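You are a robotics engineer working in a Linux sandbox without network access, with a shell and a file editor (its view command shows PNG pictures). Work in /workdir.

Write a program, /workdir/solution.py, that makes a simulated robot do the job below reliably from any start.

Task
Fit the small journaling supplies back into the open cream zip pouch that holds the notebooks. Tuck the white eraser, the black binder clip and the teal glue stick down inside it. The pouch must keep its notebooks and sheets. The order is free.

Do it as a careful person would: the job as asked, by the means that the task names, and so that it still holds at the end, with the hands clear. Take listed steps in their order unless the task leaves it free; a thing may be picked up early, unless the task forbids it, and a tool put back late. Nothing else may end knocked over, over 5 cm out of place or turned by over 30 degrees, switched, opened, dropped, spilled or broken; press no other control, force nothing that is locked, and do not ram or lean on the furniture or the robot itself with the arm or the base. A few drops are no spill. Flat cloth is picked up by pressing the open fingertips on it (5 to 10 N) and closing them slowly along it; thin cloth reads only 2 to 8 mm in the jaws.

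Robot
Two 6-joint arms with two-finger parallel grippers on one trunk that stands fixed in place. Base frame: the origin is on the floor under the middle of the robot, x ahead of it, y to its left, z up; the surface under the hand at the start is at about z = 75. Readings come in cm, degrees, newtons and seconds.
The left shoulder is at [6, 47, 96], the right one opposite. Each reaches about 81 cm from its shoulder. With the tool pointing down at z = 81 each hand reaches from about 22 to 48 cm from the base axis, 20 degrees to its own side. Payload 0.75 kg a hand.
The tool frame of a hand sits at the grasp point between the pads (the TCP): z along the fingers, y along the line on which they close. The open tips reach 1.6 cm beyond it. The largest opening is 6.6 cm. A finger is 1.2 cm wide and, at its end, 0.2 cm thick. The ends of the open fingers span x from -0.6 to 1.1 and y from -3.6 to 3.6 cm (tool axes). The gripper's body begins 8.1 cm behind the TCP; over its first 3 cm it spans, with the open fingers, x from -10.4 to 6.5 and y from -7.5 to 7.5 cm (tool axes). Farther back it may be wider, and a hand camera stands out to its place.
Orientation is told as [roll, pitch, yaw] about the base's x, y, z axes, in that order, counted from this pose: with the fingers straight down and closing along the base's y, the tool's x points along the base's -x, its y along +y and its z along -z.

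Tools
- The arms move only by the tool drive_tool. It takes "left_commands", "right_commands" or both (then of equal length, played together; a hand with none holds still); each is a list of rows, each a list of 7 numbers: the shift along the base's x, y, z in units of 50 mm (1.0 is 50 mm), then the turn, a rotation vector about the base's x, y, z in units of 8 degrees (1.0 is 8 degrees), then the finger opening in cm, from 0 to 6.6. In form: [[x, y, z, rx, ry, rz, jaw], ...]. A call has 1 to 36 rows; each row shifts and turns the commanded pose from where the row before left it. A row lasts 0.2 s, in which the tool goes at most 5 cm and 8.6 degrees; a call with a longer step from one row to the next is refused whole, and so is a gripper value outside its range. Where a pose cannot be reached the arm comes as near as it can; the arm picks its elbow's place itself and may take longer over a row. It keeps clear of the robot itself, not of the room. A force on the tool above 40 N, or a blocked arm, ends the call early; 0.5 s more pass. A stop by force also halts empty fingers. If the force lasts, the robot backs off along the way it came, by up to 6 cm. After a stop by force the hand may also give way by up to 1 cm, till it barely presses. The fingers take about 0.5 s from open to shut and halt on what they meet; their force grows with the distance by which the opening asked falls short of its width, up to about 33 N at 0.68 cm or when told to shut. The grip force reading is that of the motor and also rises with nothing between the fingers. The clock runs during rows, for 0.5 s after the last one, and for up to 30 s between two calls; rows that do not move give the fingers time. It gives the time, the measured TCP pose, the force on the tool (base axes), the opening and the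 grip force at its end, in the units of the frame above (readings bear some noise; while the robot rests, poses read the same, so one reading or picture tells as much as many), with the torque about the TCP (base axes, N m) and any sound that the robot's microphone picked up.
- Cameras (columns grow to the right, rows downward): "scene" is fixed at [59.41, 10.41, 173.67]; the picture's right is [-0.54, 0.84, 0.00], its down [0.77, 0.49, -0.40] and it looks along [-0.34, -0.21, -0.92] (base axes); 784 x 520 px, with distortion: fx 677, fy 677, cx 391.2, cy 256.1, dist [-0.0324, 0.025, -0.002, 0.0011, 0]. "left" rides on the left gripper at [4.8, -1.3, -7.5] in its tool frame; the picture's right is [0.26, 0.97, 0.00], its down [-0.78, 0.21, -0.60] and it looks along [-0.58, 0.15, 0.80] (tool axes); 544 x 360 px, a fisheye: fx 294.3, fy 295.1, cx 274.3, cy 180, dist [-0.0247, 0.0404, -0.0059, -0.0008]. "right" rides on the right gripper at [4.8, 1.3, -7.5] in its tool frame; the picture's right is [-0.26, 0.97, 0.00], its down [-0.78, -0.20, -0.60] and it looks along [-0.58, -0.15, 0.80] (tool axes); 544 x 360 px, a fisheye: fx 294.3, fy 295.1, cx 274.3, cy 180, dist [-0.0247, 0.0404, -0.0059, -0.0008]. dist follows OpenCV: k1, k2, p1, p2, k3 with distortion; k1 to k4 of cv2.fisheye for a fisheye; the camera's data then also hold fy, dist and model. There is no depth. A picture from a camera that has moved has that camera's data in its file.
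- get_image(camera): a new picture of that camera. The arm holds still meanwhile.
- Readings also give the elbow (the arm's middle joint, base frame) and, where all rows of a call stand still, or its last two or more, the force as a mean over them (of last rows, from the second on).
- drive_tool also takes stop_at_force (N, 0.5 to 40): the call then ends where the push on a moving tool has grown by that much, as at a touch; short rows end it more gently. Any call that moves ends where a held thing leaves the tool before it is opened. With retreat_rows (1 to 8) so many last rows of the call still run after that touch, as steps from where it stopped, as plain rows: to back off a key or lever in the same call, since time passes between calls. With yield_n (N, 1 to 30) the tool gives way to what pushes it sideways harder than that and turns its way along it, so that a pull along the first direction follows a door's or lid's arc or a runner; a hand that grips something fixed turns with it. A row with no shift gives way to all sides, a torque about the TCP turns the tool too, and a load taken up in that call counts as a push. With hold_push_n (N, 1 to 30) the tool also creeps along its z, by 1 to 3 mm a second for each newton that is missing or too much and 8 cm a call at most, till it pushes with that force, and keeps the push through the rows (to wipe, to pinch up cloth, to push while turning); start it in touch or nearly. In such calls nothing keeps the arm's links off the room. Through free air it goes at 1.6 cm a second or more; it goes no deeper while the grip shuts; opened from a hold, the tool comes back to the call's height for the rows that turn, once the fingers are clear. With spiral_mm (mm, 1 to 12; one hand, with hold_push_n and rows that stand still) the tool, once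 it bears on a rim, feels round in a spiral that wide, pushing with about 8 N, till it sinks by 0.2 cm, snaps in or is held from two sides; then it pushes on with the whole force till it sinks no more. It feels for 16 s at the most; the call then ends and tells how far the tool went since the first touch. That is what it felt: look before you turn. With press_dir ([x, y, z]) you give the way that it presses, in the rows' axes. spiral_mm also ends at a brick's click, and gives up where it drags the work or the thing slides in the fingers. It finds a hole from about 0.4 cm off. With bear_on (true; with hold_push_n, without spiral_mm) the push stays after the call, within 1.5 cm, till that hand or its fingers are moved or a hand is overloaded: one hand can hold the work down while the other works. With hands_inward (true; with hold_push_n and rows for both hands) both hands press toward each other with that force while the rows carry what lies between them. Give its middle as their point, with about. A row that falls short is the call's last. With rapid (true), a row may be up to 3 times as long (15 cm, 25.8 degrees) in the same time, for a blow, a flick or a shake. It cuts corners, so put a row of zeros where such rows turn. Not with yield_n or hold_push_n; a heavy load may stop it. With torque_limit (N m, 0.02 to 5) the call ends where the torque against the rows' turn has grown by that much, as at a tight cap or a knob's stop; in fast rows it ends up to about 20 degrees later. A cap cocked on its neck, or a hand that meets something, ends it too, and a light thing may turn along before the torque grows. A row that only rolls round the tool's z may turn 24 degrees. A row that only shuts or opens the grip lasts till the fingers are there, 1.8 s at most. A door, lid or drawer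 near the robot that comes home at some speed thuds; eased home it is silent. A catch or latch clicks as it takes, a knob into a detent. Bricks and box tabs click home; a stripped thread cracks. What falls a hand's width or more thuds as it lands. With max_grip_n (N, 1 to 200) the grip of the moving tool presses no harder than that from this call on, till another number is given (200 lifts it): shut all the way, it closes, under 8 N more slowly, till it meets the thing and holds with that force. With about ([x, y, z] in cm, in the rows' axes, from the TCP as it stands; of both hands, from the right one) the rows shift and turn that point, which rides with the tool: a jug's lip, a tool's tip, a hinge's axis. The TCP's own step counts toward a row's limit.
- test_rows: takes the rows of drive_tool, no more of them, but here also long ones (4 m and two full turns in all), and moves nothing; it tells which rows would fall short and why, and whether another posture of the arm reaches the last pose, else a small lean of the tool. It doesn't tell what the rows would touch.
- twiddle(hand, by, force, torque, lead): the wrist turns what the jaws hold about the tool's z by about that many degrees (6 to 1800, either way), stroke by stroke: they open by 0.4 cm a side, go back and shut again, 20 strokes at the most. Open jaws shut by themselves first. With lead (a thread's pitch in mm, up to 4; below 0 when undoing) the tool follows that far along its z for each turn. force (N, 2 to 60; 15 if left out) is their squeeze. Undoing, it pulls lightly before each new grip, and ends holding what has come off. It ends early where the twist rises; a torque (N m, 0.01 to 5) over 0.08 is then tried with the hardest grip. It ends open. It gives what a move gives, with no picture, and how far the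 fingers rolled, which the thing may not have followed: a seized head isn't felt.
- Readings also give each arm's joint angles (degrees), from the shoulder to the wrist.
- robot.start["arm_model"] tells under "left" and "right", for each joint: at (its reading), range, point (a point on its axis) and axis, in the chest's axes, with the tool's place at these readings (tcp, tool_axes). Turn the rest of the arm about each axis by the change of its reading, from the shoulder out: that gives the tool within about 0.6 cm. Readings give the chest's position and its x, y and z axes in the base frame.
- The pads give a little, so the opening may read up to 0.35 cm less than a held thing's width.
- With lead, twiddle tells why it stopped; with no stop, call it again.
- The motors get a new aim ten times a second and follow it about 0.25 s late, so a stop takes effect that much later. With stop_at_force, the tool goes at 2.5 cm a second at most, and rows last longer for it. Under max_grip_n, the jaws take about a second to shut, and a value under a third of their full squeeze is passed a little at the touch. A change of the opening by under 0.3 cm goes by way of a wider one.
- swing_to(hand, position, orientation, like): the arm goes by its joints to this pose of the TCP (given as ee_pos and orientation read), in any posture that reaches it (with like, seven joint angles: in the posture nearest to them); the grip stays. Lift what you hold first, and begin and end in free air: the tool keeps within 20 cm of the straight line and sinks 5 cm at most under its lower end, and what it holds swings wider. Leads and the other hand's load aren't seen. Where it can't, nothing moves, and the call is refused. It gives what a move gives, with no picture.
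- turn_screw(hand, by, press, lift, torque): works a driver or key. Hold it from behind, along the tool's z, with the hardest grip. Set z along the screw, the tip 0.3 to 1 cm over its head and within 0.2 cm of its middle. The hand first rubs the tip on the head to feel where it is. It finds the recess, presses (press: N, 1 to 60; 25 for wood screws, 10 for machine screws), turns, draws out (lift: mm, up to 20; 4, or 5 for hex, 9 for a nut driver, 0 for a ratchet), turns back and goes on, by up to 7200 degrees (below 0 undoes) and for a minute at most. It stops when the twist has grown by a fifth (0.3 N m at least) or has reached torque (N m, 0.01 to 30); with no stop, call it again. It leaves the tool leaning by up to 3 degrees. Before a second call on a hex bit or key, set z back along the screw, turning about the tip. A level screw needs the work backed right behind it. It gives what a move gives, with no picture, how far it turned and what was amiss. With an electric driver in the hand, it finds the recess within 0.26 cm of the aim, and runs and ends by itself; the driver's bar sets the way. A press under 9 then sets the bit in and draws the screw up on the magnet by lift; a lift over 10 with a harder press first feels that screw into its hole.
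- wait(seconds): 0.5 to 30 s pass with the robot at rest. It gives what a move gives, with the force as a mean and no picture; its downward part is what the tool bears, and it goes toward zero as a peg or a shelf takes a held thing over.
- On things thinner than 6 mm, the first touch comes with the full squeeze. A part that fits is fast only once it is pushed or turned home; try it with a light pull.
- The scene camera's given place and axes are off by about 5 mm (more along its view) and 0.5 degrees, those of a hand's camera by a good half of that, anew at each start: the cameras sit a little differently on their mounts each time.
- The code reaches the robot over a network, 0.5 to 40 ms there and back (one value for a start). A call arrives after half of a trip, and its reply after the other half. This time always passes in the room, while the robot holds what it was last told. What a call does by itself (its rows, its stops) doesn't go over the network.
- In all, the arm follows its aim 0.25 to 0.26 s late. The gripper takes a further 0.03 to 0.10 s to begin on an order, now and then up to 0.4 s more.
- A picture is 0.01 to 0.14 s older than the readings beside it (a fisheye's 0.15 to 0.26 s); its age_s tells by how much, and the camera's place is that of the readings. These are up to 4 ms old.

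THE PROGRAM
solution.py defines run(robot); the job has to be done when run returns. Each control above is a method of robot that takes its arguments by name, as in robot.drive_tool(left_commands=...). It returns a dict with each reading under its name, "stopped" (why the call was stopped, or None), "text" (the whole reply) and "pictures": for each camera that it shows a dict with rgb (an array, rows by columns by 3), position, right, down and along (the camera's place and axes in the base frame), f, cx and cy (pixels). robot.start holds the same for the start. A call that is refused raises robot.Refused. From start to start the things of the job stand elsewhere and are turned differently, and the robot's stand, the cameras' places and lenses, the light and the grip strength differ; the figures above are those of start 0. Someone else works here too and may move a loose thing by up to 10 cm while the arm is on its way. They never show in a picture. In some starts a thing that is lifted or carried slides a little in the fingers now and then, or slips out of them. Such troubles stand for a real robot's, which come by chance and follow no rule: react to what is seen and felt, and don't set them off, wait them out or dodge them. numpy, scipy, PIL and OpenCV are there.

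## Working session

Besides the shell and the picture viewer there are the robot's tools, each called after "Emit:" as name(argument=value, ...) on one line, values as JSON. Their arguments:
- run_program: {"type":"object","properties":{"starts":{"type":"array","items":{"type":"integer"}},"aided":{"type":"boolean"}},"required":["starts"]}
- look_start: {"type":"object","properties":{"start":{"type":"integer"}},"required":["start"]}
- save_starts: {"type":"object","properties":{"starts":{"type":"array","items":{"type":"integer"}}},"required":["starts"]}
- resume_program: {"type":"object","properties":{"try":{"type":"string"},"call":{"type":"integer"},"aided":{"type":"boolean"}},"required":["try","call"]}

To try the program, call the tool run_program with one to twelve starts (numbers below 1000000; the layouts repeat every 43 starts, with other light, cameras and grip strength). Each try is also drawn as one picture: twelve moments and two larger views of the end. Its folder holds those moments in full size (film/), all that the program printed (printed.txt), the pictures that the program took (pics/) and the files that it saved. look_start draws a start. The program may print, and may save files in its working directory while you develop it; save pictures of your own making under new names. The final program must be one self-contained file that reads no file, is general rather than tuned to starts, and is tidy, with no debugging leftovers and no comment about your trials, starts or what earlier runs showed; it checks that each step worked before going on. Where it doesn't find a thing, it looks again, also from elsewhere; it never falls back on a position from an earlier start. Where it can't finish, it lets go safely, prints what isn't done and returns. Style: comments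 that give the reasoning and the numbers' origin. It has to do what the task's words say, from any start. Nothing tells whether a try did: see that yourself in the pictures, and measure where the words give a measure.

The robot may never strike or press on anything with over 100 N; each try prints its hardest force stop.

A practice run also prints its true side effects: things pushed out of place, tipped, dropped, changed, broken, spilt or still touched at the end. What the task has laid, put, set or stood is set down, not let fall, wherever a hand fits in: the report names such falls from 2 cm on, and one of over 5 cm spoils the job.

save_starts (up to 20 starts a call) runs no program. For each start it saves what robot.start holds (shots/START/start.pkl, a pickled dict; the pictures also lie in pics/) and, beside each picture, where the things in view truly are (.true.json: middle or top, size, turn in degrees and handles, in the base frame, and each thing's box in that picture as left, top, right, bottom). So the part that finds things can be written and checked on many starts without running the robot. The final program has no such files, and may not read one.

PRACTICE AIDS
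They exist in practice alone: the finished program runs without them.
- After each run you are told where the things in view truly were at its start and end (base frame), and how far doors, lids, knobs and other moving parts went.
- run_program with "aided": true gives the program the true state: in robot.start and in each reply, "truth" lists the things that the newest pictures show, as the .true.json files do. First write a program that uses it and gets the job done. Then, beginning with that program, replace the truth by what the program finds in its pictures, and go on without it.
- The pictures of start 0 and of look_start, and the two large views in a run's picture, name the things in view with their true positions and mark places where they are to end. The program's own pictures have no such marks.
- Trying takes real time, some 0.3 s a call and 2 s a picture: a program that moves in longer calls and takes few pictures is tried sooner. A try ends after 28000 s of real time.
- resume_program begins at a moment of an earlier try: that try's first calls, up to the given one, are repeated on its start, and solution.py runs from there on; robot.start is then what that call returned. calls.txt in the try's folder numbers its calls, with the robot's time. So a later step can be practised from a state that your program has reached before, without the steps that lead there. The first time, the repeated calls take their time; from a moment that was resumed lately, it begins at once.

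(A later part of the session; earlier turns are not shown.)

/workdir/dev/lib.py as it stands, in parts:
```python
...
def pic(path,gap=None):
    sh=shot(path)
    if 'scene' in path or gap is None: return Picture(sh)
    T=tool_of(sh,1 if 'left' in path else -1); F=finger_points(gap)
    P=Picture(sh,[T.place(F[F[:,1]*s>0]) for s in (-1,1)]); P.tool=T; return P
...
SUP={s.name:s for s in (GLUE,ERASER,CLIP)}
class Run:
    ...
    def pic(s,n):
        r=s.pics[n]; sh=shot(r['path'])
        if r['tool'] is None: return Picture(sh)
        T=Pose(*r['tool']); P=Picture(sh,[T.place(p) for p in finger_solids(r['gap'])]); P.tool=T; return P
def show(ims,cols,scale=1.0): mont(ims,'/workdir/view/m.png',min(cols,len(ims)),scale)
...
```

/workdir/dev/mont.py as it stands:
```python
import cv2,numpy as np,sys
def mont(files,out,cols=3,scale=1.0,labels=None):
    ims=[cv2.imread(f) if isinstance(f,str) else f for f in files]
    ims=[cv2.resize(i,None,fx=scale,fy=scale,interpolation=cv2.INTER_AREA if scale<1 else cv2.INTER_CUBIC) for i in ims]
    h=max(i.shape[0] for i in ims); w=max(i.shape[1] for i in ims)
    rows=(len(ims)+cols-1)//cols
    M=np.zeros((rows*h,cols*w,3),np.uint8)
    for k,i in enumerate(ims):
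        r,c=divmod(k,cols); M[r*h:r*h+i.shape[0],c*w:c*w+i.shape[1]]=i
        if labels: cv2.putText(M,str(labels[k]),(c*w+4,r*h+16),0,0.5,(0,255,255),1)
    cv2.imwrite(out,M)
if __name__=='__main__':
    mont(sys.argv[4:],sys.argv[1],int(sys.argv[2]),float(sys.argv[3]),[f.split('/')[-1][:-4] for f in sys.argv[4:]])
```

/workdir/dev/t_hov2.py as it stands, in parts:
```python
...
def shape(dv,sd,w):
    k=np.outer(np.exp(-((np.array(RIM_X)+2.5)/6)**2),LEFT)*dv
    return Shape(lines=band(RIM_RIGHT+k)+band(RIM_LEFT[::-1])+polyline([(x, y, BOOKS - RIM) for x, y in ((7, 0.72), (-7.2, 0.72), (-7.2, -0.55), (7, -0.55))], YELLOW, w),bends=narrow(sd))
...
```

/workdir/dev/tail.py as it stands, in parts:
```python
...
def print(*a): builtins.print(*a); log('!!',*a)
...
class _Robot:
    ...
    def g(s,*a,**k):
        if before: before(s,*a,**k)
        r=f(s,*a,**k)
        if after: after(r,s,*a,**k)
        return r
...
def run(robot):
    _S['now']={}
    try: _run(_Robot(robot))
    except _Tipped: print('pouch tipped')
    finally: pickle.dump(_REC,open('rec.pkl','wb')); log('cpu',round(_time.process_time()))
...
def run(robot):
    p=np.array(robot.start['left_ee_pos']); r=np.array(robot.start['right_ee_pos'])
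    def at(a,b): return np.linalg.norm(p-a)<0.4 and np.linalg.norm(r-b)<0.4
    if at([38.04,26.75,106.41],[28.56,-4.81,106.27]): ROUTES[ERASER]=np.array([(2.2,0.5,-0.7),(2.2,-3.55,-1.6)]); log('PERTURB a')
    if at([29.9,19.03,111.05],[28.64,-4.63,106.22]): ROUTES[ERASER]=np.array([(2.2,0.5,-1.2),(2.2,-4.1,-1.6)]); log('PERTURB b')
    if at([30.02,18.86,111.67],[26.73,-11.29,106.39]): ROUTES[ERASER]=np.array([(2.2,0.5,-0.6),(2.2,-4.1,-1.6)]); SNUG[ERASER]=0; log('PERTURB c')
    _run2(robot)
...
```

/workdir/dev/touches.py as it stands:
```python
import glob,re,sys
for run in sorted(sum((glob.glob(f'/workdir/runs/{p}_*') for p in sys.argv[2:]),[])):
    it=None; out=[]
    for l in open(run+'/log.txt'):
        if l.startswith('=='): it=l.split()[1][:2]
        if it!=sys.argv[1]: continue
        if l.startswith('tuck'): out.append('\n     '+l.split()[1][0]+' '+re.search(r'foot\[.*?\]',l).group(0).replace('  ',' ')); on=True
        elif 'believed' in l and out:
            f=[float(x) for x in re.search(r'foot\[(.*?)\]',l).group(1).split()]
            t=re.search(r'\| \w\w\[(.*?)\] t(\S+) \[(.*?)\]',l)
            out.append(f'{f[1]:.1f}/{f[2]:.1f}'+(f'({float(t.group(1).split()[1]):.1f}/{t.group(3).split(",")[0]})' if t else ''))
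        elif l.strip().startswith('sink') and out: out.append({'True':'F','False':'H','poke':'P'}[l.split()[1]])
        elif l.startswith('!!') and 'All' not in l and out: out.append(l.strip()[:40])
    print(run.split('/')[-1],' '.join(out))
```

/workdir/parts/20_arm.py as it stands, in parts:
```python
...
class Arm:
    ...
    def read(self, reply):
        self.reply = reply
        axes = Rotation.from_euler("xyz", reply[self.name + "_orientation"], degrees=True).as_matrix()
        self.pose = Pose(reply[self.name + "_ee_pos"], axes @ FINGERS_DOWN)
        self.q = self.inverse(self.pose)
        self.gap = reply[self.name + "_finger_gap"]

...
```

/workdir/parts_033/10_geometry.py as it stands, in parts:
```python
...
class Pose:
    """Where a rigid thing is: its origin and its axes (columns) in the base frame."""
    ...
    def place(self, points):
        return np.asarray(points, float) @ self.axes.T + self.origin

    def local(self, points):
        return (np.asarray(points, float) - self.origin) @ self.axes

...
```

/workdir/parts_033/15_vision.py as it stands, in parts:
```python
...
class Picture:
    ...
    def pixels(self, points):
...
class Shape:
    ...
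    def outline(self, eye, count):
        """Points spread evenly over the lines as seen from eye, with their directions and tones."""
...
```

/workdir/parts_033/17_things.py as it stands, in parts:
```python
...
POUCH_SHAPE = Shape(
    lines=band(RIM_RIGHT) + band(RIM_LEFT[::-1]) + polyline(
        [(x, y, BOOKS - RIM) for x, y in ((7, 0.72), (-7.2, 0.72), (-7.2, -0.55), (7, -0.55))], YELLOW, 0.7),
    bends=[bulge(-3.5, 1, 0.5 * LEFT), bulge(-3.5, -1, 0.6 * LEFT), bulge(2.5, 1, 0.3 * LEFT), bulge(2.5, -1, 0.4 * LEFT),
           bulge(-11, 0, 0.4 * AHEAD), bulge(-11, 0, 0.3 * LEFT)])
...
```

```bash
cd /workdir && cat dev/hov.py; for s in 161 162 190 166 167 174 163; do echo == $s; sed -n '/== binder clip/,$p' runs/036_start$s/log.txt | grep -E "sight_pouch|check_load|tuck|believed" | head -6 | cut -c1-200; done; tail -12 runs/036_start194/calls.txt | cut -c1-200
```

```text
"hov.py RUN pic pic ... : pictures with the pouch fit (green), its guess (blue) and the load (magenta)"
exec(open('/workdir/dev/lib.py').read())
def hov(run,k,scale=1.45):
    P=run.pic(k); im=cv2.resize(np.uint8(P.rgb[...,::-1]),None,fx=scale,fy=scale,interpolation=cv2.INTER_CUBIC)
    def dr(shape,p,col,n):
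        for u in P.pixels(p.place(shape.outline(p.local(P.camera.origin),n)[0]))*scale: cv2.circle(im,tuple(np.int32(u*16)),14,col,-1,cv2.LINE_AA,4)
    fs=[r for r in run.fits if r['pic']==k]
    for r in fs:
        if 'pouch' in r['name']: dr(POUCH_SHAPE,Pose(*r['guess']),(255,128,0),90); dr(POUCH_SHAPE,Pose(*r['pose']),(0,255,0),140)
    ks=list(run.pics); nxt=run.pics[ks[min(ks.index(k)+1,len(ks)-1)]]
    L=[r for r in fs if r['who']=='<genexpr>']
    if L:
        r=max(L,key=lambda r:r['q']); dr(SUP[r['name']].held_shape,Pose(*r['pose']),(255,0,255),60)
    elif run.pics[k]['load']:
        n,p=run.pics[k]['load']; dr(SUP[n].held_shape,P.tool@Pose(*p),(0,0,255),60)
    cv2.putText(im,run.name+' '+k,(3,15),0,.5,(0,255,255)); return im
if __name__=='__main__':
    ims=[]
    for a in sys.argv[1:]:
        if 'start' in a: run=Run(a)
        else: ims.append(hov(run,[k for k in run.pics if int(k[:3])==int(a)][0]))
    show(ims,2)
== 161
  200_right sight_pouch ca q0.52 r0.00 v0.90 d[ 0.1  1.9 -0.7] w[ 0. -1.  1.]
  202_right check_load foot[-2.6 -0.2  3.9] tilt48 lean-0
tuck right q[30. 46. 58. 45. 38. 96.] tilt48 foot[-2.6 -0.2  3.9]
   believed centre[-4.9  1.5 91.2] foot[-4.   1.6 88.7] | bi[-6.4 -0.1 91.7] t85 [88.6, 94.8] kr-3.6 gr-1.4 ye-0.0
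   believed centre[-2.1 -0.2 90.8] foot[-1.3 -0.2 88.3] | bi[-3.7 -1.9 91.3] t85 [88.2, 94.3] kr-3.6 gr-1.4 ye-0.0
   believed centre[-2.3 -0.6 87.7] foot[-1.6 -0.6 85.1] | bi[-3.8 -2.2 88.1] t83 [85.1, 91.2] kr-3.7 gr-1.5 ye-0.1
== 162
  264_right sight_pouch ca q0.53 r0.00 v0.78 d[-1.5  0.5 -0.2] w[ 1. -0.  0.]
  266_right sight_pouch ca q0.51 r0.00 v1.00 d[ 0.1 -0.4  0.3] w[-1.  1.  1.]
  268_right check_load foot[-3.3  0.2  4.2] tilt50 lean1
tuck right q[18. 38. 71. 55. 49. 82.] tilt50 foot[-3.3  0.2  4.2]
   believed centre[-4.4  0.1 91.4] foot[-3.8  0.1 88.8] | bi[-5.4 -1.5 91.8] t84 [88.7, 94.8] kr-3.7 gr-1.5 ye-0.1
   believed centre[-1.8 -0.3 90.7] foot[-1.2 -0.3 88.1] | bi[-2.9 -2.  91.2] t85 [88.1, 94.2] kr-3.7 gr-1.5 ye-0.1
== 190
  236_right sight_pouch ca q0.57 r0.00 v0.82 d[ 0.1  0.4 -0.1] w[-0. -3. -1.]
  238_right sight_pouch ca q0.55 r0.00 v0.99 d[-0.2 -0.1 -0.1] w[-0. -1.  0.]
  240_right check_load foot[-2.7  0.1  4.1] tilt48 lean-0
tuck right q[36. 42. 66. 49. 34. 92.] tilt48 foot[-2.7  0.1  4.1]
   believed centre[-5.6  0.  90.9] foot[-4.7  0.1 88.3] | bi[-5.9 -1.4 90.9] t85 [87.9, 94.0] gr-1.7 ye-0.3
   believed centre[-2.  -0.3 90.7] foot[-1.2 -0.3 88.2] | bi[-2.3 -1.6 90.8] t85 [87.8, 93.8] gr-1.7 ye-0.3
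== 166
  296_right sight_pouch ca q0.57 r0.00 v0.68 d[ 0.7 -1.2 -0.4] w[-1. -1.  1.]
  298_right sight_pouch ca q0.55 r0.00 v1.00 d[-0.1 -0.3 -0. ] w[-1. -1. -0.]
  300_right check_load foot[-3.2  0.1  4.2] tilt50 lean-0
tuck right q[29. 42. 64. 50. 47. 98.] tilt50 foot[-3.2  0.1  4.2]
   believed centre[-4.8  0.2 91.2] foot[-4.5  0.2 88.6] | bi[-5.  -0.8 92. ] t84 [89.1, 94.8] kr-3.4 gr-1.5 ye0.0
   believed centre[-1.5 -0.3 90.8] foot[-1.2 -0.3 88.2] | bi[-1.7 -1.2 91.6] t84 [88.8, 94.4] kr-3.4 gr-1.5 ye0.0
== 167
  261_right sight_pouch ca q0.57 r0.00 v0.78 d[-0.8  0.4 -0.2] w[-1.  1. -1.]
  263_right sight_pouch ca q0.53 r0.00 v1.00 d[-0.6 -0.3  0.2] w[ 0. -1.  0.]
  265_right check_load foot[-3.1 -0.2  4. ] tilt49 lean1
tuck right q[31. 42. 66. 51. 30. 94.] tilt49 foot[-3.1 -0.2  4. ]
   believed centre[-5.7  0.7 91. ] foot[-4.8  0.8 88.5] | bi[-6.2 -0.3 91.4] t86 [88.4, 94.5] kr-3.6 gr-1.5 ye0.0
   believed centre[-2.1 -0.2 90.7] foot[-1.2 -0.2 88.2] | bi[-2.6 -1.3 91.1] t86 [88.0, 94.2] kr-3.6 gr-1.5 ye0.0
== 174
  228_right sight_pouch ca q0.67 r0.00 v0.47 d[-1.4 -0.4 -0.4] w[-0. -1.  1.]
  230_right sight_pouch ca q0.54 r0.00 v1.00 d[ 0.1 -0.5  0.1] w[-0.  1. -0.]
  232_right check_load foot[-3.6 -0.2  3.5] tilt57 lean-0
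tuck right q[34. 42. 71. 70. 33. 73.] tilt57 foot[-3.6 -0.2  3.5]
   believed centre[-4.8 -0.4 91. ] foot[-3.9 -0.4 88.5] | bi[-5.9 -1.2 91.4] t86 [88.3, 94.5] gr-1.5 ye-0.1
   believed centre[-2.1 -0.4 90.8] foot[-1.2 -0.3 88.3] | bi[-3.2 -1.1 91.1] t86 [88.1, 94.2] gr-1.5 ye-0.1
== 163
  263_right sight_pouch ca q0.51 r0.00 v0.88 d[-0.  -0.6  1.1] w[ 1.  2. -2.]
  265_right sight_pouch ca q0.55 r0.00 v0.98 d[ 0.5 -0.2  1.2] w[-0. -0.  0.]
  267_right check_load foot[-3.1  0.2  3.6] tilt52 lean1
tuck right q[ 30.  37.  68.  53.  50. 102.] tilt52 foot[-3.1  0.2  3.6]
   believed centre[-3.6  0.4 91.9] foot[-3.5  0.5 89.3] | bi[-4.   0.9 92.2] t85 [89.2, 95.1] kr-3.3 gr-1.5 ye0.0
   believed centre[-1.1 -0.3 90.7] foot[-1.1 -0.3 88.1] | bi[-1.5  0.1 90.9] t85 [88.0, 93.9] kr-3.3 gr-1.5 ye0.0
164 195.9 s drive_tool
165 196.6 s drive_tool
166 197.4 s drive_tool
167 197.4 s get_image
168 198.4 s drive_tool
169 199.3 s drive_tool
170 200.3 s drive_tool
171 202.6 s drive_tool
172 202.7 s get_image
173 203.6 s drive_tool
174 209.6 s drive_tool
175 209.6 s get_image
```

View /workdir/runs/036_start194/film.png

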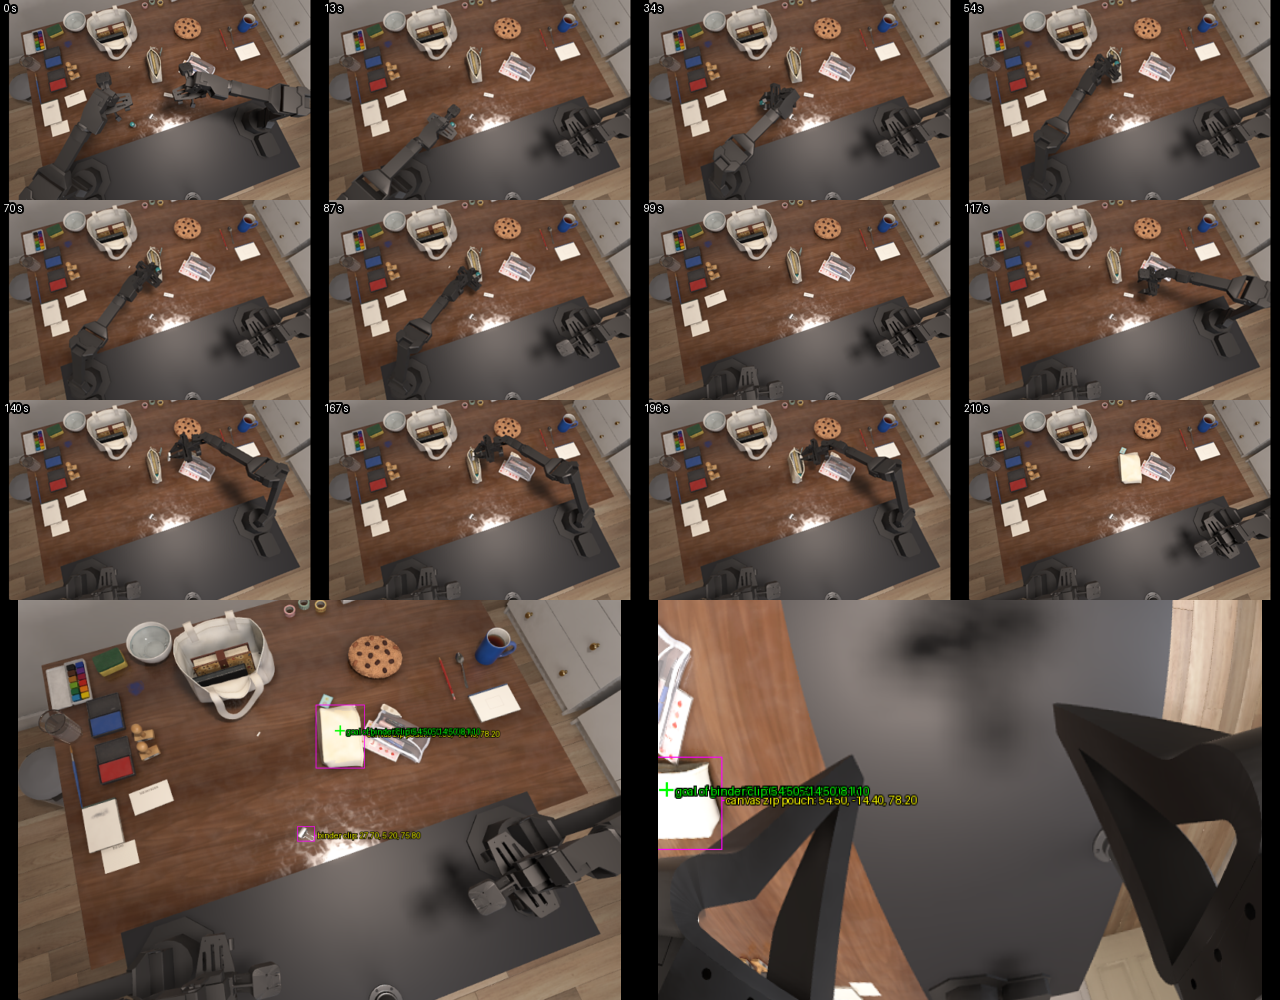

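```bash
cd /workdir && cat dev/lib.py; cat > dev/hov2.py <<'E'
"hov2.py RUN pic ... : best multi-start fit green, the others thin"
exec(open('/workdir/dev/lib.py').read())
def hov(run,k,scale=1.45):
    P=run.pic(k); im=cv2.resize(np.uint8(P.rgb[...,::-1]),None,fx=scale,fy=scale,interpolation=cv2.INTER_CUBIC)
    def dr(shape,p,col,n):
        for u in P.pixels(p.place(shape.outline(p.local(P.camera.origin),n)[0]))*scale: cv2.circle(im,tuple(np.int32(u*16)),14,col,-1,cv2.LINE_AA,4)
    fs=[r for r in run.fits if r['pic']==k and 'pouch' in r['name']]
    best=max(fs,key=lambda r:r['q']*max(r['v'],.3)-.15*r['v']); g=Pose(*fs[1]['guess'])
    dr(POUCH_SHAPE,g,(255,128,0),90); dr(POUCH_SHAPE,Pose(*best['pose']),(0,255,0),140)
    print(run.name,k,[(round(r['q'],2),round(r['v'],2),g.local(r['pose'][0]).round(1).tolist(),r is best) for r in fs])
    L=[r for r in run.fits if r['pic']==k and 'pouch' not in r['name']]
    if L:
        r=max(L,key=lambda r:r['q']); dr(SUP[r['name']].held_shape,Pose(*r['pose']),(255,0,255),60)
    cv2.putText(im,run.name+' '+k,(3,15),0,.5,(0,255,255)); return im
ims=[]
for a in sys.argv[1:]:
    if 'start' in a: run=Run(a)
    else: ims.append(hov(run,[k for k in run.pics if int(k[:3])==int(a)][0]))
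show(ims,2)
E
python dev/hov2.py 036_start161 202 036_start162 268 036_start190 240 036_start166 300 036_start167 265 036_start163 267
```

```text
import glob,json,pickle,sys,time
sys.path.insert(0,'/workdir/dev')
for _f in sorted(glob.glob('/workdir/parts/*.py')): exec(compile(open(_f).read(),_f,'exec'))
from mont import mont
from cam import truths
def shot(path):
    p=json.load(open(path+'.json')); p['rgb']=cv2.imread(path+'.png')[...,::-1].copy(); return p
def tool_of(sh,side):
    "tool pose from the camera's pose"
    r=np.array([.26*side,.97,0]); d=np.array([-.78,.205*side,-.6]); a=np.array([-.58,.15*side,.8])
    u,_,v=np.linalg.svd(np.array([r,d,a]).T); mount=Pose([4.83,-1.28*side,-7.54],u@v)
    u,_,v=np.linalg.svd(np.transpose([sh['right'],sh['down'],sh['along']])); return Pose(sh['position'],u@v)@mount.inverse()
def pic(path,gap=None):
    sh=shot(path)
    if 'scene' in path or gap is None: return Picture(sh)
    T=tool_of(sh,1 if 'left' in path else -1); F=finger_points(gap)
    P=Picture(sh,[T.place(F[F[:,1]*s>0]) for s in (-1,1)]); P.tool=T; return P
def draw(P,shape,pose,size,out=300,also=(),centre=None,text=''):
    c=pose.origin if centre is None else centre
    a,b=P.pixels(c); k=P.pixels_per_cm(c)*size/out
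    im=cv2.warpAffine(np.uint8(P.rgb[...,::-1]),np.array([[k,0,a-out/2*k],[0,k,b-out/2*k]]),(out,out),flags=cv2.INTER_CUBIC|cv2.WARP_INVERSE_MAP)
    for p,col in [*((q,(255,128,0)) for q in also),(pose,(0,255,0))]:
        pts=shape.outline(p.local(P.camera.origin),90 if size<16 else 160)[0]
        for u in (P.pixels(p.place(pts))-[a,b])/k+out/2: cv2.circle(im,tuple(np.int32(u*16)),14,col,-1,cv2.LINE_AA,4)
    cv2.putText(im,text,(3,out-5),0,.45,(0,255,255),1)
    return im
def true_pose(t):
    n=t['name']
    if n=='glue stick': return Pose(t['centre'],turn(LEFT*90))
    if n=='canvas zip pouch':
        k=np.array(t['corners']); return Pose.upright(at_height(t['centre'],75),bearing(k[0]-k[1]+k[3]-k[2]))
    return Pose.upright(t['centre'],t['yaw']+(90 if n=='binder clip' else 0))
SH={'glue stick':GLUE_SHAPE,'eraser':ERASER_SHAPE,'binder clip':CLIP_SHAPE,'canvas zip pouch':POUCH_SHAPE}
SUP={s.name:s for s in (GLUE,ERASER,CLIP)}
class Run:
    def __init__(s,name):
        s.name=name; s.R=pickle.load(open(f'/workdir/runs/{name}/rec.pkl','rb'))
        fs=sorted((f[:-4] for f in glob.glob(f'/workdir/runs/{name}/pics/*.png') if not f.split('/')[-1].startswith('000')),key=lambda f:int(f.split('/')[-1].split('_')[0]))
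        s.pics={r['pic']:dict(r,path=f) for r,f in zip([r for r in s.R if r['kind']=='pic'],fs)}
        s.fits=[r for r in s.R if r['kind']=='fit']
    def pic(s,n):
        r=s.pics[n]; sh=shot(r['path'])
        if r['tool'] is None: return Picture(sh)
        T=Pose(*r['tool']); P=Picture(sh,[T.place(p) for p in finger_solids(r['gap'])]); P.tool=T; return P
def show(ims,cols,scale=1.0): mont(ims,'/workdir/view/m.png',min(cols,len(ims)),scale)
def whole(run,k,fits=True):
    P=run.pic(k); im=np.uint8(P.rgb[...,::-1]).copy(); c,_=cv2.findContours(np.uint8(P.free==0),cv2.RETR_LIST,1); cv2.drawContours(im,c,-1,(0,120,0),1)
    for n,t in run.pics[k]['truth'].items():
        if n in SUP: cv2.circle(im,np.int32(P.pixels(np.array(t['centre']))),3,(0,0,255))
    def dr(n,p,col):
        p=Pose(*p)
        for u in P.pixels(p.place(SH[n].outline(p.local(P.camera.origin),120 if 'pouch' in n else 50)[0])): cv2.circle(im,tuple(np.int32(u*16)),12,col,-1,cv2.LINE_AA,4)
    for r in run.R:
        if r.get('pic')==k and r['kind']=='fit': dr(r['name'],r['pose'],(0,255,0))
        if r.get('pic')==k and r['kind']=='search' and 'pouch' not in r['name']:
            for p,q,v in r['found'][:3]: dr(r['name'],p,(0,255,255))
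    cv2.putText(im,run.name[4:]+' '+k,(3,15),0,.5,(0,255,255)); return im
036_start161 202_right [(np.float64(0.33), np.float32(0.24), [-0.5, -1.1, 0.5], True), (np.float64(0.31), np.float32(0.27), [-0.1, 0.2, -0.2], False), (np.float64(0.31), np.float32(0.27), [-0.1, 0.2, -0.2], False)]
036_start162 268_right [(np.float64(0.33), np.float32(0.23), [-0.2, 0.1, 0.1], True), (np.float64(0.34), np.float32(0.24), [-0.5, 0.3, 0.2], False), (np.float64(0.34), np.float32(0.25), [-0.5, 0.4, 0.1], False)]
036_start190 240_right [(np.float64(0.41), np.float32(0.26), [0.1, 0.3, 0.5], False), (np.float64(0.4), np.float32(0.26), [0.2, 0.4, 0.4], False), (np.float64(0.42), np.float32(0.26), [0.1, 0.5, 0.4], True)]
036_start166 300_right [(np.float64(0.42), np.float32(0.3), [0.2, 0.3, 0.9], True), (np.float64(0.4), np.float32(0.29), [0.1, 0.5, 0.6], False), (np.float64(0.36), np.float32(0.29), [-0.1, 0.5, 0.5], False)]
036_start167 265_right [(np.float64(0.35), np.float32(0.29), [0.2, -0.2, 0.5], True), (np.float64(0.33), np.float32(0.26), [-0.2, 0.1, 0.6], False), (np.float64(0.33), np.float32(0.26), [-0.2, 0.2, 0.3], False)]
036_start163 267_right [(np.float64(0.44), np.float32(0.26), [-0.6, -0.3, -0.2], False), (np.float64(0.47), np.float32(0.26), [-0.7, -0.2, -0.3], False), (np.float64(0.47), np.float32(0.26), [-0.6, -0.2, -0.3], True)]
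```

View /workdir/view/m.png

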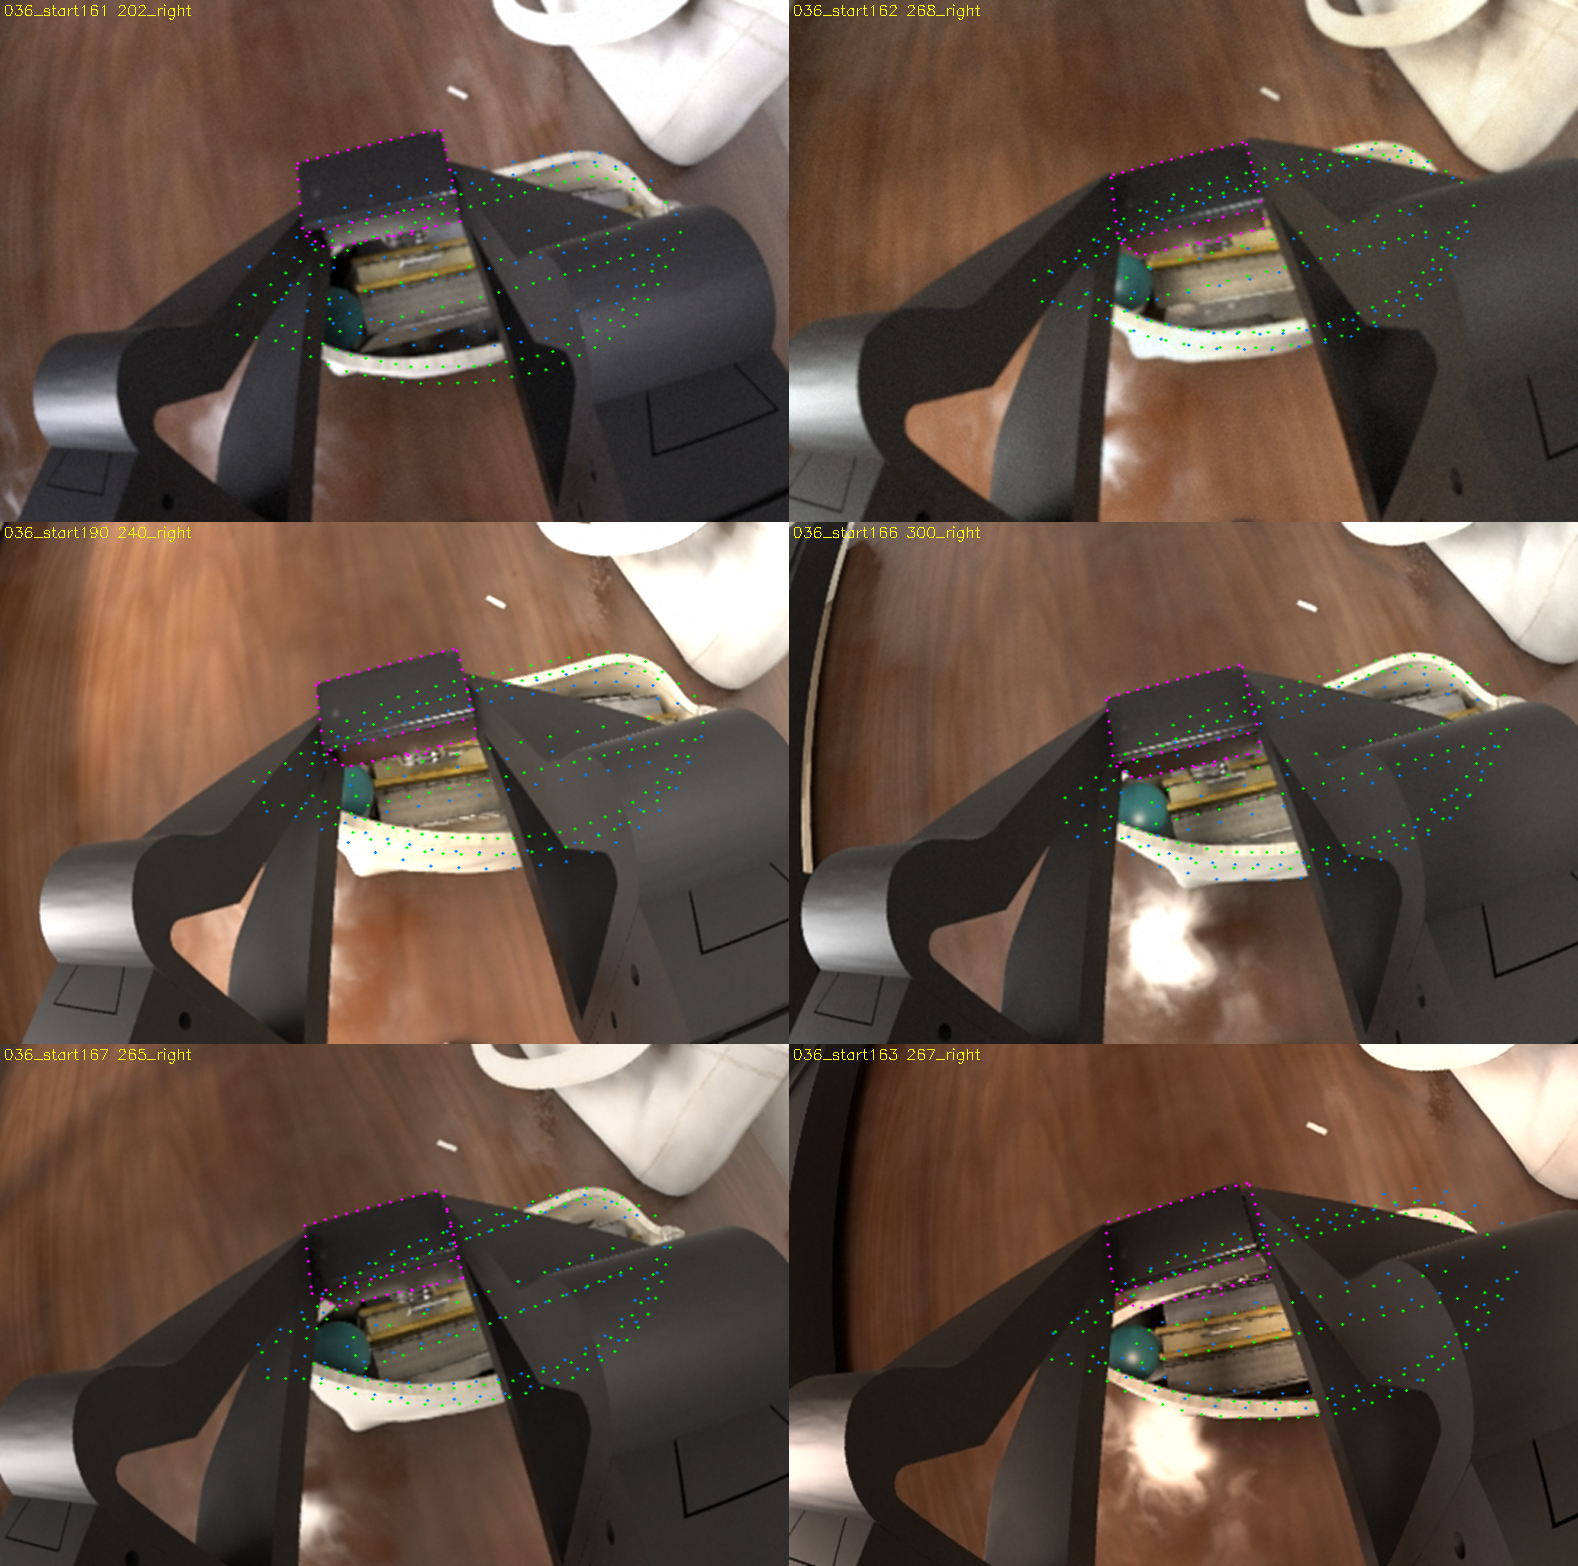

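```bash
cd /workdir && ls runs | sed 's/_start.*//' | uniq | tr '\n' ' '; for r in 028 029 030 031 032 034; do python dev/touches.py bi $r 2>/dev/null | cut -c1-150 | paste - - ; done; python - <<'E'
exec(open('/workdir/dev/lib.py').read())
for name,k in (('036_start162',268),('036_start163',267)):
    run=Run(name); kk=[x for x in run.pics if int(x[:3])==k][0]
    for n in ('binder clip','yellow notebook','glue stick','canvas zip pouch'): print(run.pics[kk]['truth'].get(n))
E
```

```text
004 005 006 007 008 009 010 011 012 013 014 015 016 017 018 019 020 021 022 023 024 025 026 027 028 029 030 031 032 033 034 036 028_start100 	     r foot[-3.  0.2 4.1] 0.4/89.6 -0.3/88.1 H -0.6/85.4 -0.7/86.0 -2.7/85.8 F -3.0/83.8 F -2.5/82.6 P -2.3/85.1 F -2.5/82.6
028_start103 	     r foot[-3.  0.1 4. ] -0.1/89.0 -0.4/88.1 H -0.7/85.8 -0.7/86.2 -2.9/86.1 F -3.2/84.5 F -2.7/83.0 P -2.5/85.2 F -2.6/82.7
028_start109 	     r foot[-3.2 -0.  4. ] 0.8/87.9 -0.3/88.3 H -0.5/85.0 -0.6/85.0 -2.5/85.2 F -2.8/84.0 F -2.5/81.7 P -2.4/84.0 F -2.6/81.5
028_start115 	028_start121 
     l foot[-4.1 0.2 4.4] -1.1/87.8 -0.2/88.1 H -0.0/85.3 0.1/86.0 -2.9/85.5 F -2.9/84.2 F -2.9/81.0 P -3.2/83.7 F -2.8/80.8	028_start127 
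     l foot[-3. -0.3 4. ] 0.6/89.5 -0.2/88.2 H -0.3/85.2 -0.2/85.8 -2.9/85.4 F -3.0/84.2 F -2.8/81.6 P -2.9/84.3 F -2.8/81.7	028_start128 
     r foot[-3.1 0.2 4.3] 0.5/88.5 -0.3/88.2 H -0.8/84.7 -0.9/85.2 -2.4/84.9 F -2.7/83.6 F -2.3/81.6 P -2.4/83.2 F -2.5/81.3	028_start87 
     r foot[-3.  0.2 4.1] 0.5/88.6 -0.2/88.2 H -0.5/85.3 -0.7/85.5 -2.6/85.4 F -2.8/84.1 F -2.7/82.4 P -2.7/84.7 F -2.7/82.5	028_start88 
     r foot[-3.6 -0.1 4.2] 0.0/88.6 -0.4/88.3 H -0.6/86.1 -0.8/86.6 -2.9/86.4 F -3.2/84.9 F -3.0/82.8 P -2.9/84.9 F -3.1/82.8	028_start90 
     r foot[-4. -0.1 4.3] 0.3/87.9 -0.2/88.1 H -0.6/85.2 -0.7/85.5 -2.8/85.5 F -2.9/84.0 F -2.7/80.7 P -2.4/83.4 F -2.6/80.6	028_start94 
     r foot[-3.1 0.1 3.9] 1.2/88.3 -0.3/88.2 H -0.5/85.7 -0.7/86.1 -2.7/86.0 F -3.0/84.3 F -2.7/83.0 P -2.7/85.1 F -2.9/82.7	028_start98 
     r foot[-3.  0.3 3.7] -0.2/88.1 -0.3/88.2 H -0.6/85.7 -0.7/86.2 -2.8/86.0 F -3.1/84.5 F -2.8/82.9 P -2.7/85.2 F -2.9/82.8	
029_start127 	
030_start87 	
031_start87 	
032_start87 	
034_start151 	     l foot[-3.5 -0.3 4.9] -1.0/88.3(-0.6/88.1) -0.4/88.1(-0.0/87.9) H 0.0/85.1(0.3/85.0) 0.1/85.7(0.3/85.5) -2.9/85.4(-2.6/85.1) F -3.0/84.2(-2.7/84.
{'name': 'binder clip', 'centre': [61.5, -16.3, 91.8], 'size': [3.2, 5.3, 1.7], 'yaw': 172.0, 'tilt': 84, 'foot_top_z': [88.7, 94.8]}
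{'name': 'yellow notebook', 'centre': [68.0, -15.7, 80.8], 'size': [11.4, 15.6, 1.0], 'yaw': 78.0, 'tilt': 90, 'foot_top_z': [75.1, 86.5]}
{'name': 'glue stick', 'centre': [59.1, -14.7, 81.0], 'size': [2.5, 2.4, 9.7], 'yaw': 161.0, 'tilt': 9, 'foot_top_z': [75.9, 86.0]}
{'name': 'canvas zip pouch', 'centre': [67.1, -15.8, 80.6], 'corners': [[76.2, -13.6, 75.1], [59.4, -11.4, 75.0], [58.6, -17.6, 75.0], [75.3, -19.9, 75.0]], 'top_z': 87.8}
{'name': 'binder clip', 'centre': [53.3, -4.1, 92.2], 'size': [3.2, 5.3, 1.7], 'yaw': 174.0, 'tilt': 85, 'foot_top_z': [89.2, 95.1]}
{'name': 'yellow notebook', 'centre': [58.0, -5.6, 80.8], 'size': [11.4, 15.6, 1.0], 'yaw': -111.0, 'tilt': 90, 'foot_top_z': [75.1, 86.5]}
{'name': 'glue stick', 'centre': [49.1, -4.2, 80.9], 'size': [2.5, 2.4, 9.7], 'yaw': -64.0, 'tilt': 3, 'foot_top_z': [76.0, 85.8]}
{'name': 'canvas zip pouch', 'centre': [57.2, -5.6, 80.6], 'corners': [[66.2, -3.5, 75.1], [49.4, -1.3, 75.0], [48.6, -7.6, 75.1], [65.3, -9.9, 75.1]], 'top_z': 87.8}
```

```bash
cd /workdir && for r in 022 023 024 025 026 027; do python dev/touches.py bi $r 2>/dev/null | cut -c1-130 | grep "(" ; echo; done
```

```text
     r foot[-2.8 0.  4.4] -11.3/91.4(-11.8/91.5) H -0.8/85.1(-1.3/85.3) -0.9/85.6(-1.3/85.8) -3.5/85.2(-4.0/85.4) F -3.2/82.8(-3.8
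     r foot[-3.5 -0.2 4.7] -11.1/90.5(-12.2/92.1) F -0.8/83.8(-2.0/85.3) !! binder clip: the notebooks are not to 
     r foot[-3.6 -0.1 4.8] -10.9/91.9(-11.6/93.4) H -0.7/84.6(-1.8/86.1) -0.4/85.3(-1.4/86.8) -3.4/85.0(-4.4/86.5) F -3.6/82.2(-4.
     l foot[-2.9 -0.1 4.3] 10.5/90.1(10.7/91.5) H -0.7/84.2(-0.7/85.8) -0.6/84.6(-0.7/86.3) -3.4/84.4(-3.5/86.0) F -3.4/81.8(-3.5/
     l foot[-3.1 -0.2 4. ] 11.6/91.8(10.5/91.9) H -0.6/85.1(-1.4/85.3) -0.8/86.2(-1.7/86.4) -3.3/85.4(-4.3/85.6) F -3.2/82.3(-4.1/
     r foot[-3.1 -0.  4.2] -9.7/90.2(-9.9/90.5) H -0.6/84.9(-0.9/85.3) -0.6/85.4(-0.9/85.8) -3.4/85.4(-3.8/85.8) F -3.6/82.7(-4.0/
     r foot[-2.8 0.3 4.3] -8.2/89.9(-8.7/90.3) H -0.8/84.8(-1.1/85.3) -0.7/85.1(-1.1/85.6) -3.4/85.3(-3.7/85.9) F -3.6/82.3(-3.9/8


     r foot[-3.6 0.1 3.8] 0.3/88.2(0.1/88.0) -1.3/88.1(-1.5/87.9) H -1.6/85.4(-1.8/85.3) -1.7/86.3(-1.9/86.2) -3.4/85.9(-3.5/85.7)
     l foot[-3. -0.2 3.7] -0.2/90.0(-0.3/90.2) -1.1/88.2(-1.3/88.4) H -1.1/85.1(-1.2/85.3) -1.0/85.5(-1.1/85.7) -3.4/85.6(-3.5/85.

     r foot[-3.1 -0.4 4.1] 0.3/88.9(0.1/89.5) -1.2/88.3(-1.3/88.8) H -1.5/84.6(-1.6/85.3) -1.8/84.7(-1.8/85.4) -3.2/85.1(-3.4/85.7
     r foot[-3. -0.  4.1] 0.4/88.7(-0.3/89.2) -1.2/88.2(-1.9/88.7) H -1.6/84.8(-2.3/85.3) -1.7/85.2(-2.4/85.8) -3.1/85.4(-3.7/85.9
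     r foot[-3.  0.1 4. ] 0.1/88.6(-0.1/89.0) -1.2/88.2(-1.5/88.6) H -1.6/84.9(-1.8/85.3) -1.7/85.3(-1.9/85.8) -3.2/85.4(-3.4/85.8
     r foot[-3.3 -0.2 4.8] 0.8/88.1(-0.1/87.9) -1.1/88.0(-1.8/87.7) H -1.5/85.7(-2.2/85.3) -1.5/86.2(-2.2/85.8) -3.5/86.2(-4.2/85.
     r foot[-3.4 0.  5.1] 1.1/87.0(0.2/88.1) -1.4/88.2(-2.2/89.4) F -1.7/84.1(-2.5/85.3) !! binder clip: the notebooks are not wh 
     r foot[-3.5 0.1 5.1] 0.2/88.2(-0.8/89.0) -1.1/88.4(-2.0/89.2) H -1.5/84.5(-2.3/85.3) -1.8/84.6(-2.6/85.4) -2.9/85.0(-3.8/85.9
     r foot[-3.7 0.2 4.2] -0.3/88.8(-1.3/88.8) -1.3/88.4(-2.4/88.4) H -1.6/85.3(-2.6/85.3) -1.7/85.4(-2.7/85.4) -3.4/85.8(-4.4/85.
     r foot[-2.6 -0.  3.1] 1.4/90.4(2.1/92.5) -1.2/88.2(-0.4/90.3) H -1.6/84.7(-0.7/86.8) -1.8/84.8(-0.9/87.0) -3.0/85.1(-2.2/87.1
     l foot[-3. -0.3 4.1] 0.5/89.3(0.4/89.1) -1.2/88.2(-1.4/88.1) H -1.2/85.4(-1.5/85.2) -1.1/85.9(-1.4/85.7) -3.3/85.9(-3.6/85.7)

     r foot[-3.6 -0.1 4.8] -0.5/88.4(-1.3/88.8) -1.3/88.0(-2.1/88.4) H -1.5/84.6(-2.3/85.1) -1.6/85.0(-2.4/85.4) -3.1/85.1(-3.9/85
     l foot[-2.7 0.1 3.9] -0.6/89.1(-1.2/88.0) -1.1/88.1(-1.7/87.0) F -0.8/83.4(-1.5/82.4) !! binder clip: the notebooks are not w
     l foot[-2.6 0.1 4. ] 0.0/89.3(-0.6/88.2) -1.1/88.2(-1.7/87.1) F -1.0/83.7(-1.6/82.6) !! binder clip: the notebooks are not wh
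     l foot[-2.7 0.1 4.1] 0.3/89.0(0.0/88.7) -1.2/88.2(-1.5/88.0) F -1.1/83.5(-1.5/83.3) !! binder clip: the notebooks are not wh 
     l foot[-2.7 0.1 4.1] 0.0/89.4(-0.4/88.4) -1.3/88.2(-1.6/87.3) F -1.0/83.7(-1.3/82.8) !! binder clip: the notebooks are not wh
     l foot[-2.7 0.1 4.2] 0.2/89.7(-0.1/88.8) -1.2/88.1(-1.5/87.2) F -0.9/83.6(-1.2/82.7) !! binder clip: the notebooks are not wh
     l foot[-2.7 0.1 4.4] -0.1/89.6(-0.2/88.6) -1.2/88.2(-1.3/87.3) F -0.8/83.7(-1.0/82.8) !! binder clip: the notebooks are not w
     l foot[-3.6 0.2 4. ] 0.0/88.8(0.5/88.8) -1.2/88.1(-0.6/88.1) H -0.9/85.3(-0.3/85.1) -0.8/85.8(-0.3/85.6) -3.4/85.7(-2.7/85.5)
     r foot[-4.1 0.1 4.5] 1.4/88.7(1.5/87.8) -1.4/88.0(-1.4/87.0) H -1.6/86.0(-1.6/85.0) -1.8/86.0(-1.7/85.1) -3.4/86.5(-3.4/85.5)
     r foot[-3. -0.1 3.1] -0.4/89.6(0.5/87.7) -1.3/88.1(-0.5/86.2) H -1.5/87.4(-0.7/85.6) !! binder clip: the notebooks are not wh
     r foot[-2.6 0.1 2. ] -0.2/89.5(1.0/87.1) -1.2/88.0(0.0/85.6) H -1.2/88.0(0.0/85.5) !! binder clip: the notebooks are not wh 
     r foot[-2.4 0.2 1.5] -0.2/89.7(1.1/86.7) -0.9/88.8(0.3/85.6) H -1.0/88.8(0.3/85.6) !! binder clip: the notebooks are not wh 
     r foot[-2.5 0.1 1.4] 0.3/88.7(1.5/85.2) -0.9/88.6(0.4/85.1) H -1.0/88.6(0.2/85.1) !! binder clip: the notebooks are not wh 
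     r foot[-2.5 0.2 1.6] 0.2/89.0(1.2/85.9) -1.0/88.3(-0.0/85.1) H -1.0/88.3(-0.1/85.1) !! binder clip: the notebooks are not wh 
     r foot[-3.1 -0.1 4.2] 0.3/89.5(-0.2/89.7) -1.1/88.2(-1.8/88.4) H -1.7/84.9(-2.3/85.2) -1.7/85.1(-2.3/85.4) -3.1/85.4(-3.8/85.
     r foot[-3.1 0.1 3.6] 1.3/88.4(0.8/87.8) -1.0/88.2(-1.6/87.7) H -1.4/85.6(-1.9/85.1) -1.5/86.1(-2.0/85.6) -3.4/86.1(-4.1/85.4)
     r foot[-4.3 0.1 4.3] 0.0/88.5(-0.9/88.1) -1.3/88.2(-2.1/87.8) H -1.6/85.5(-2.4/85.1) -1.6/85.9(-2.4/85.6) -3.5/85.9(-4.4/85.5
     l foot[-3. -0.2 4.4] 0.0/89.6(0.2/88.6) -1.2/88.2(-1.1/87.3) H -1.2/86.0(-1.1/85.1) -1.1/86.1(-1.0/85.3) -3.1/86.4(-3.0/85.4)
     r foot[-3.1 -0.2 4.3] 0.2/89.0(-1.5/88.8) -1.1/88.2(-2.5/88.0) F -1.6/83.7(-3.0/83.6) !! binder clip: the notebooks are not w
     r foot[-3.1 -0.2 4.3] -0.2/88.6(-1.6/88.4) -1.0/88.2(-2.3/88.1) F -1.7/83.5(-2.7/83.4) !! binder clip: the notebooks are not 
     r foot[-3.1 -0.2 4.4] -0.2/88.8(-1.5/88.8) -1.4/88.3(-2.6/88.3) F -1.8/83.4(-2.8/83.5) !! binder clip: the notebooks are not 
     r foot[-3.1 -0.3 4.4] -0.3/88.7(-1.7/88.7) -1.2/88.3(-2.6/88.3) F -1.8/83.2(-3.0/83.3) !! binder clip: the notebooks are not 
     r foot[-3.1 -0.3 4.4] 0.3/88.6(-1.4/88.8) -1.4/88.1(-2.9/88.3) F -1.8/83.5(-3.2/83.8) !! binder clip: the notebooks are not w
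     r foot[-3.4 -0.2 5.1] 0.9/88.0(-0.5/87.9) -1.2/88.2(-2.4/88.1) F -1.8/83.5(-2.9/83.4) !! binder clip: the notebooks are not w
     r foot[-3.5 -0.1 5.1] -0.2/88.8(-1.4/88.6) -1.1/88.1(-2.3/87.9) H -1.4/86.0(-2.5/85.8) -1.4/86.4(-2.5/86.3) -3.7/86.4(-4.8/86

     r foot[-2.5 -0.  3.6] 0.9/88.6(0.9/88.4) -0.3/88.1(-0.4/87.8) H -0.7/86.0(-0.8/85.7) -0.8/86.3(-0.8/86.1) -2.9/86.3(-3.1/86.0
     r foot[-3.5 0.3 3.7] -0.2/89.0(-1.0/88.5) -0.3/88.2(-1.0/87.7) H -0.6/86.1(-1.2/85.7) -0.7/86.3(-1.3/85.9) -2.8/86.4(-3.5/85.
     r foot[-3.1 0.  4. ] 0.1/88.6(-1.1/88.8) -0.3/88.1(-1.4/88.3) H -0.7/84.9(-1.8/85.2) -0.9/85.0(-2.0/85.2) -2.4/85.3(-3.5/85.5
     r foot[-3.2 0.2 4. ] -0.2/89.5(0.1/89.1) -0.4/88.2(-0.2/87.7) H -0.7/85.9(-0.4/85.5) -0.8/85.9(-0.5/85.5) -2.9/86.1(-2.6/85.7
     r foot[-3.  0.2 4.1] 0.3/89.1(0.3/88.5) -0.3/88.1(-0.4/87.5) H -0.7/86.4(-0.8/85.5) -0.7/87.0(-0.7/86.1) -3.0/86.8(-3.1/85.7)
     r foot[-3.2 0.3 3.9] 0.7/89.2(1.1/88.0) -0.3/88.3(0.3/87.1) H -0.4/87.5(0.1/86.4) -0.6/87.6(-0.0/86.4) -3.3/87.8(-2.9/86.6) F
     l foot[-3. 0. 4.] -0.0/89.8(0.0/89.8) -0.3/88.2(-0.2/88.2) H 0.0/85.8(-0.0/85.8) 0.1/86.4(0.2/86.4) -2.7/85.9(-2.6/86.0) F -2
     l foot[-3.6 0.  4.6] -0.8/88.9(-0.7/88.8) -0.4/88.1(0.2/87.9) H -0.1/85.9(0.4/85.7) 0.1/86.2(0.5/86.0) -2.7/86.0(-2.2/85.8) F
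```

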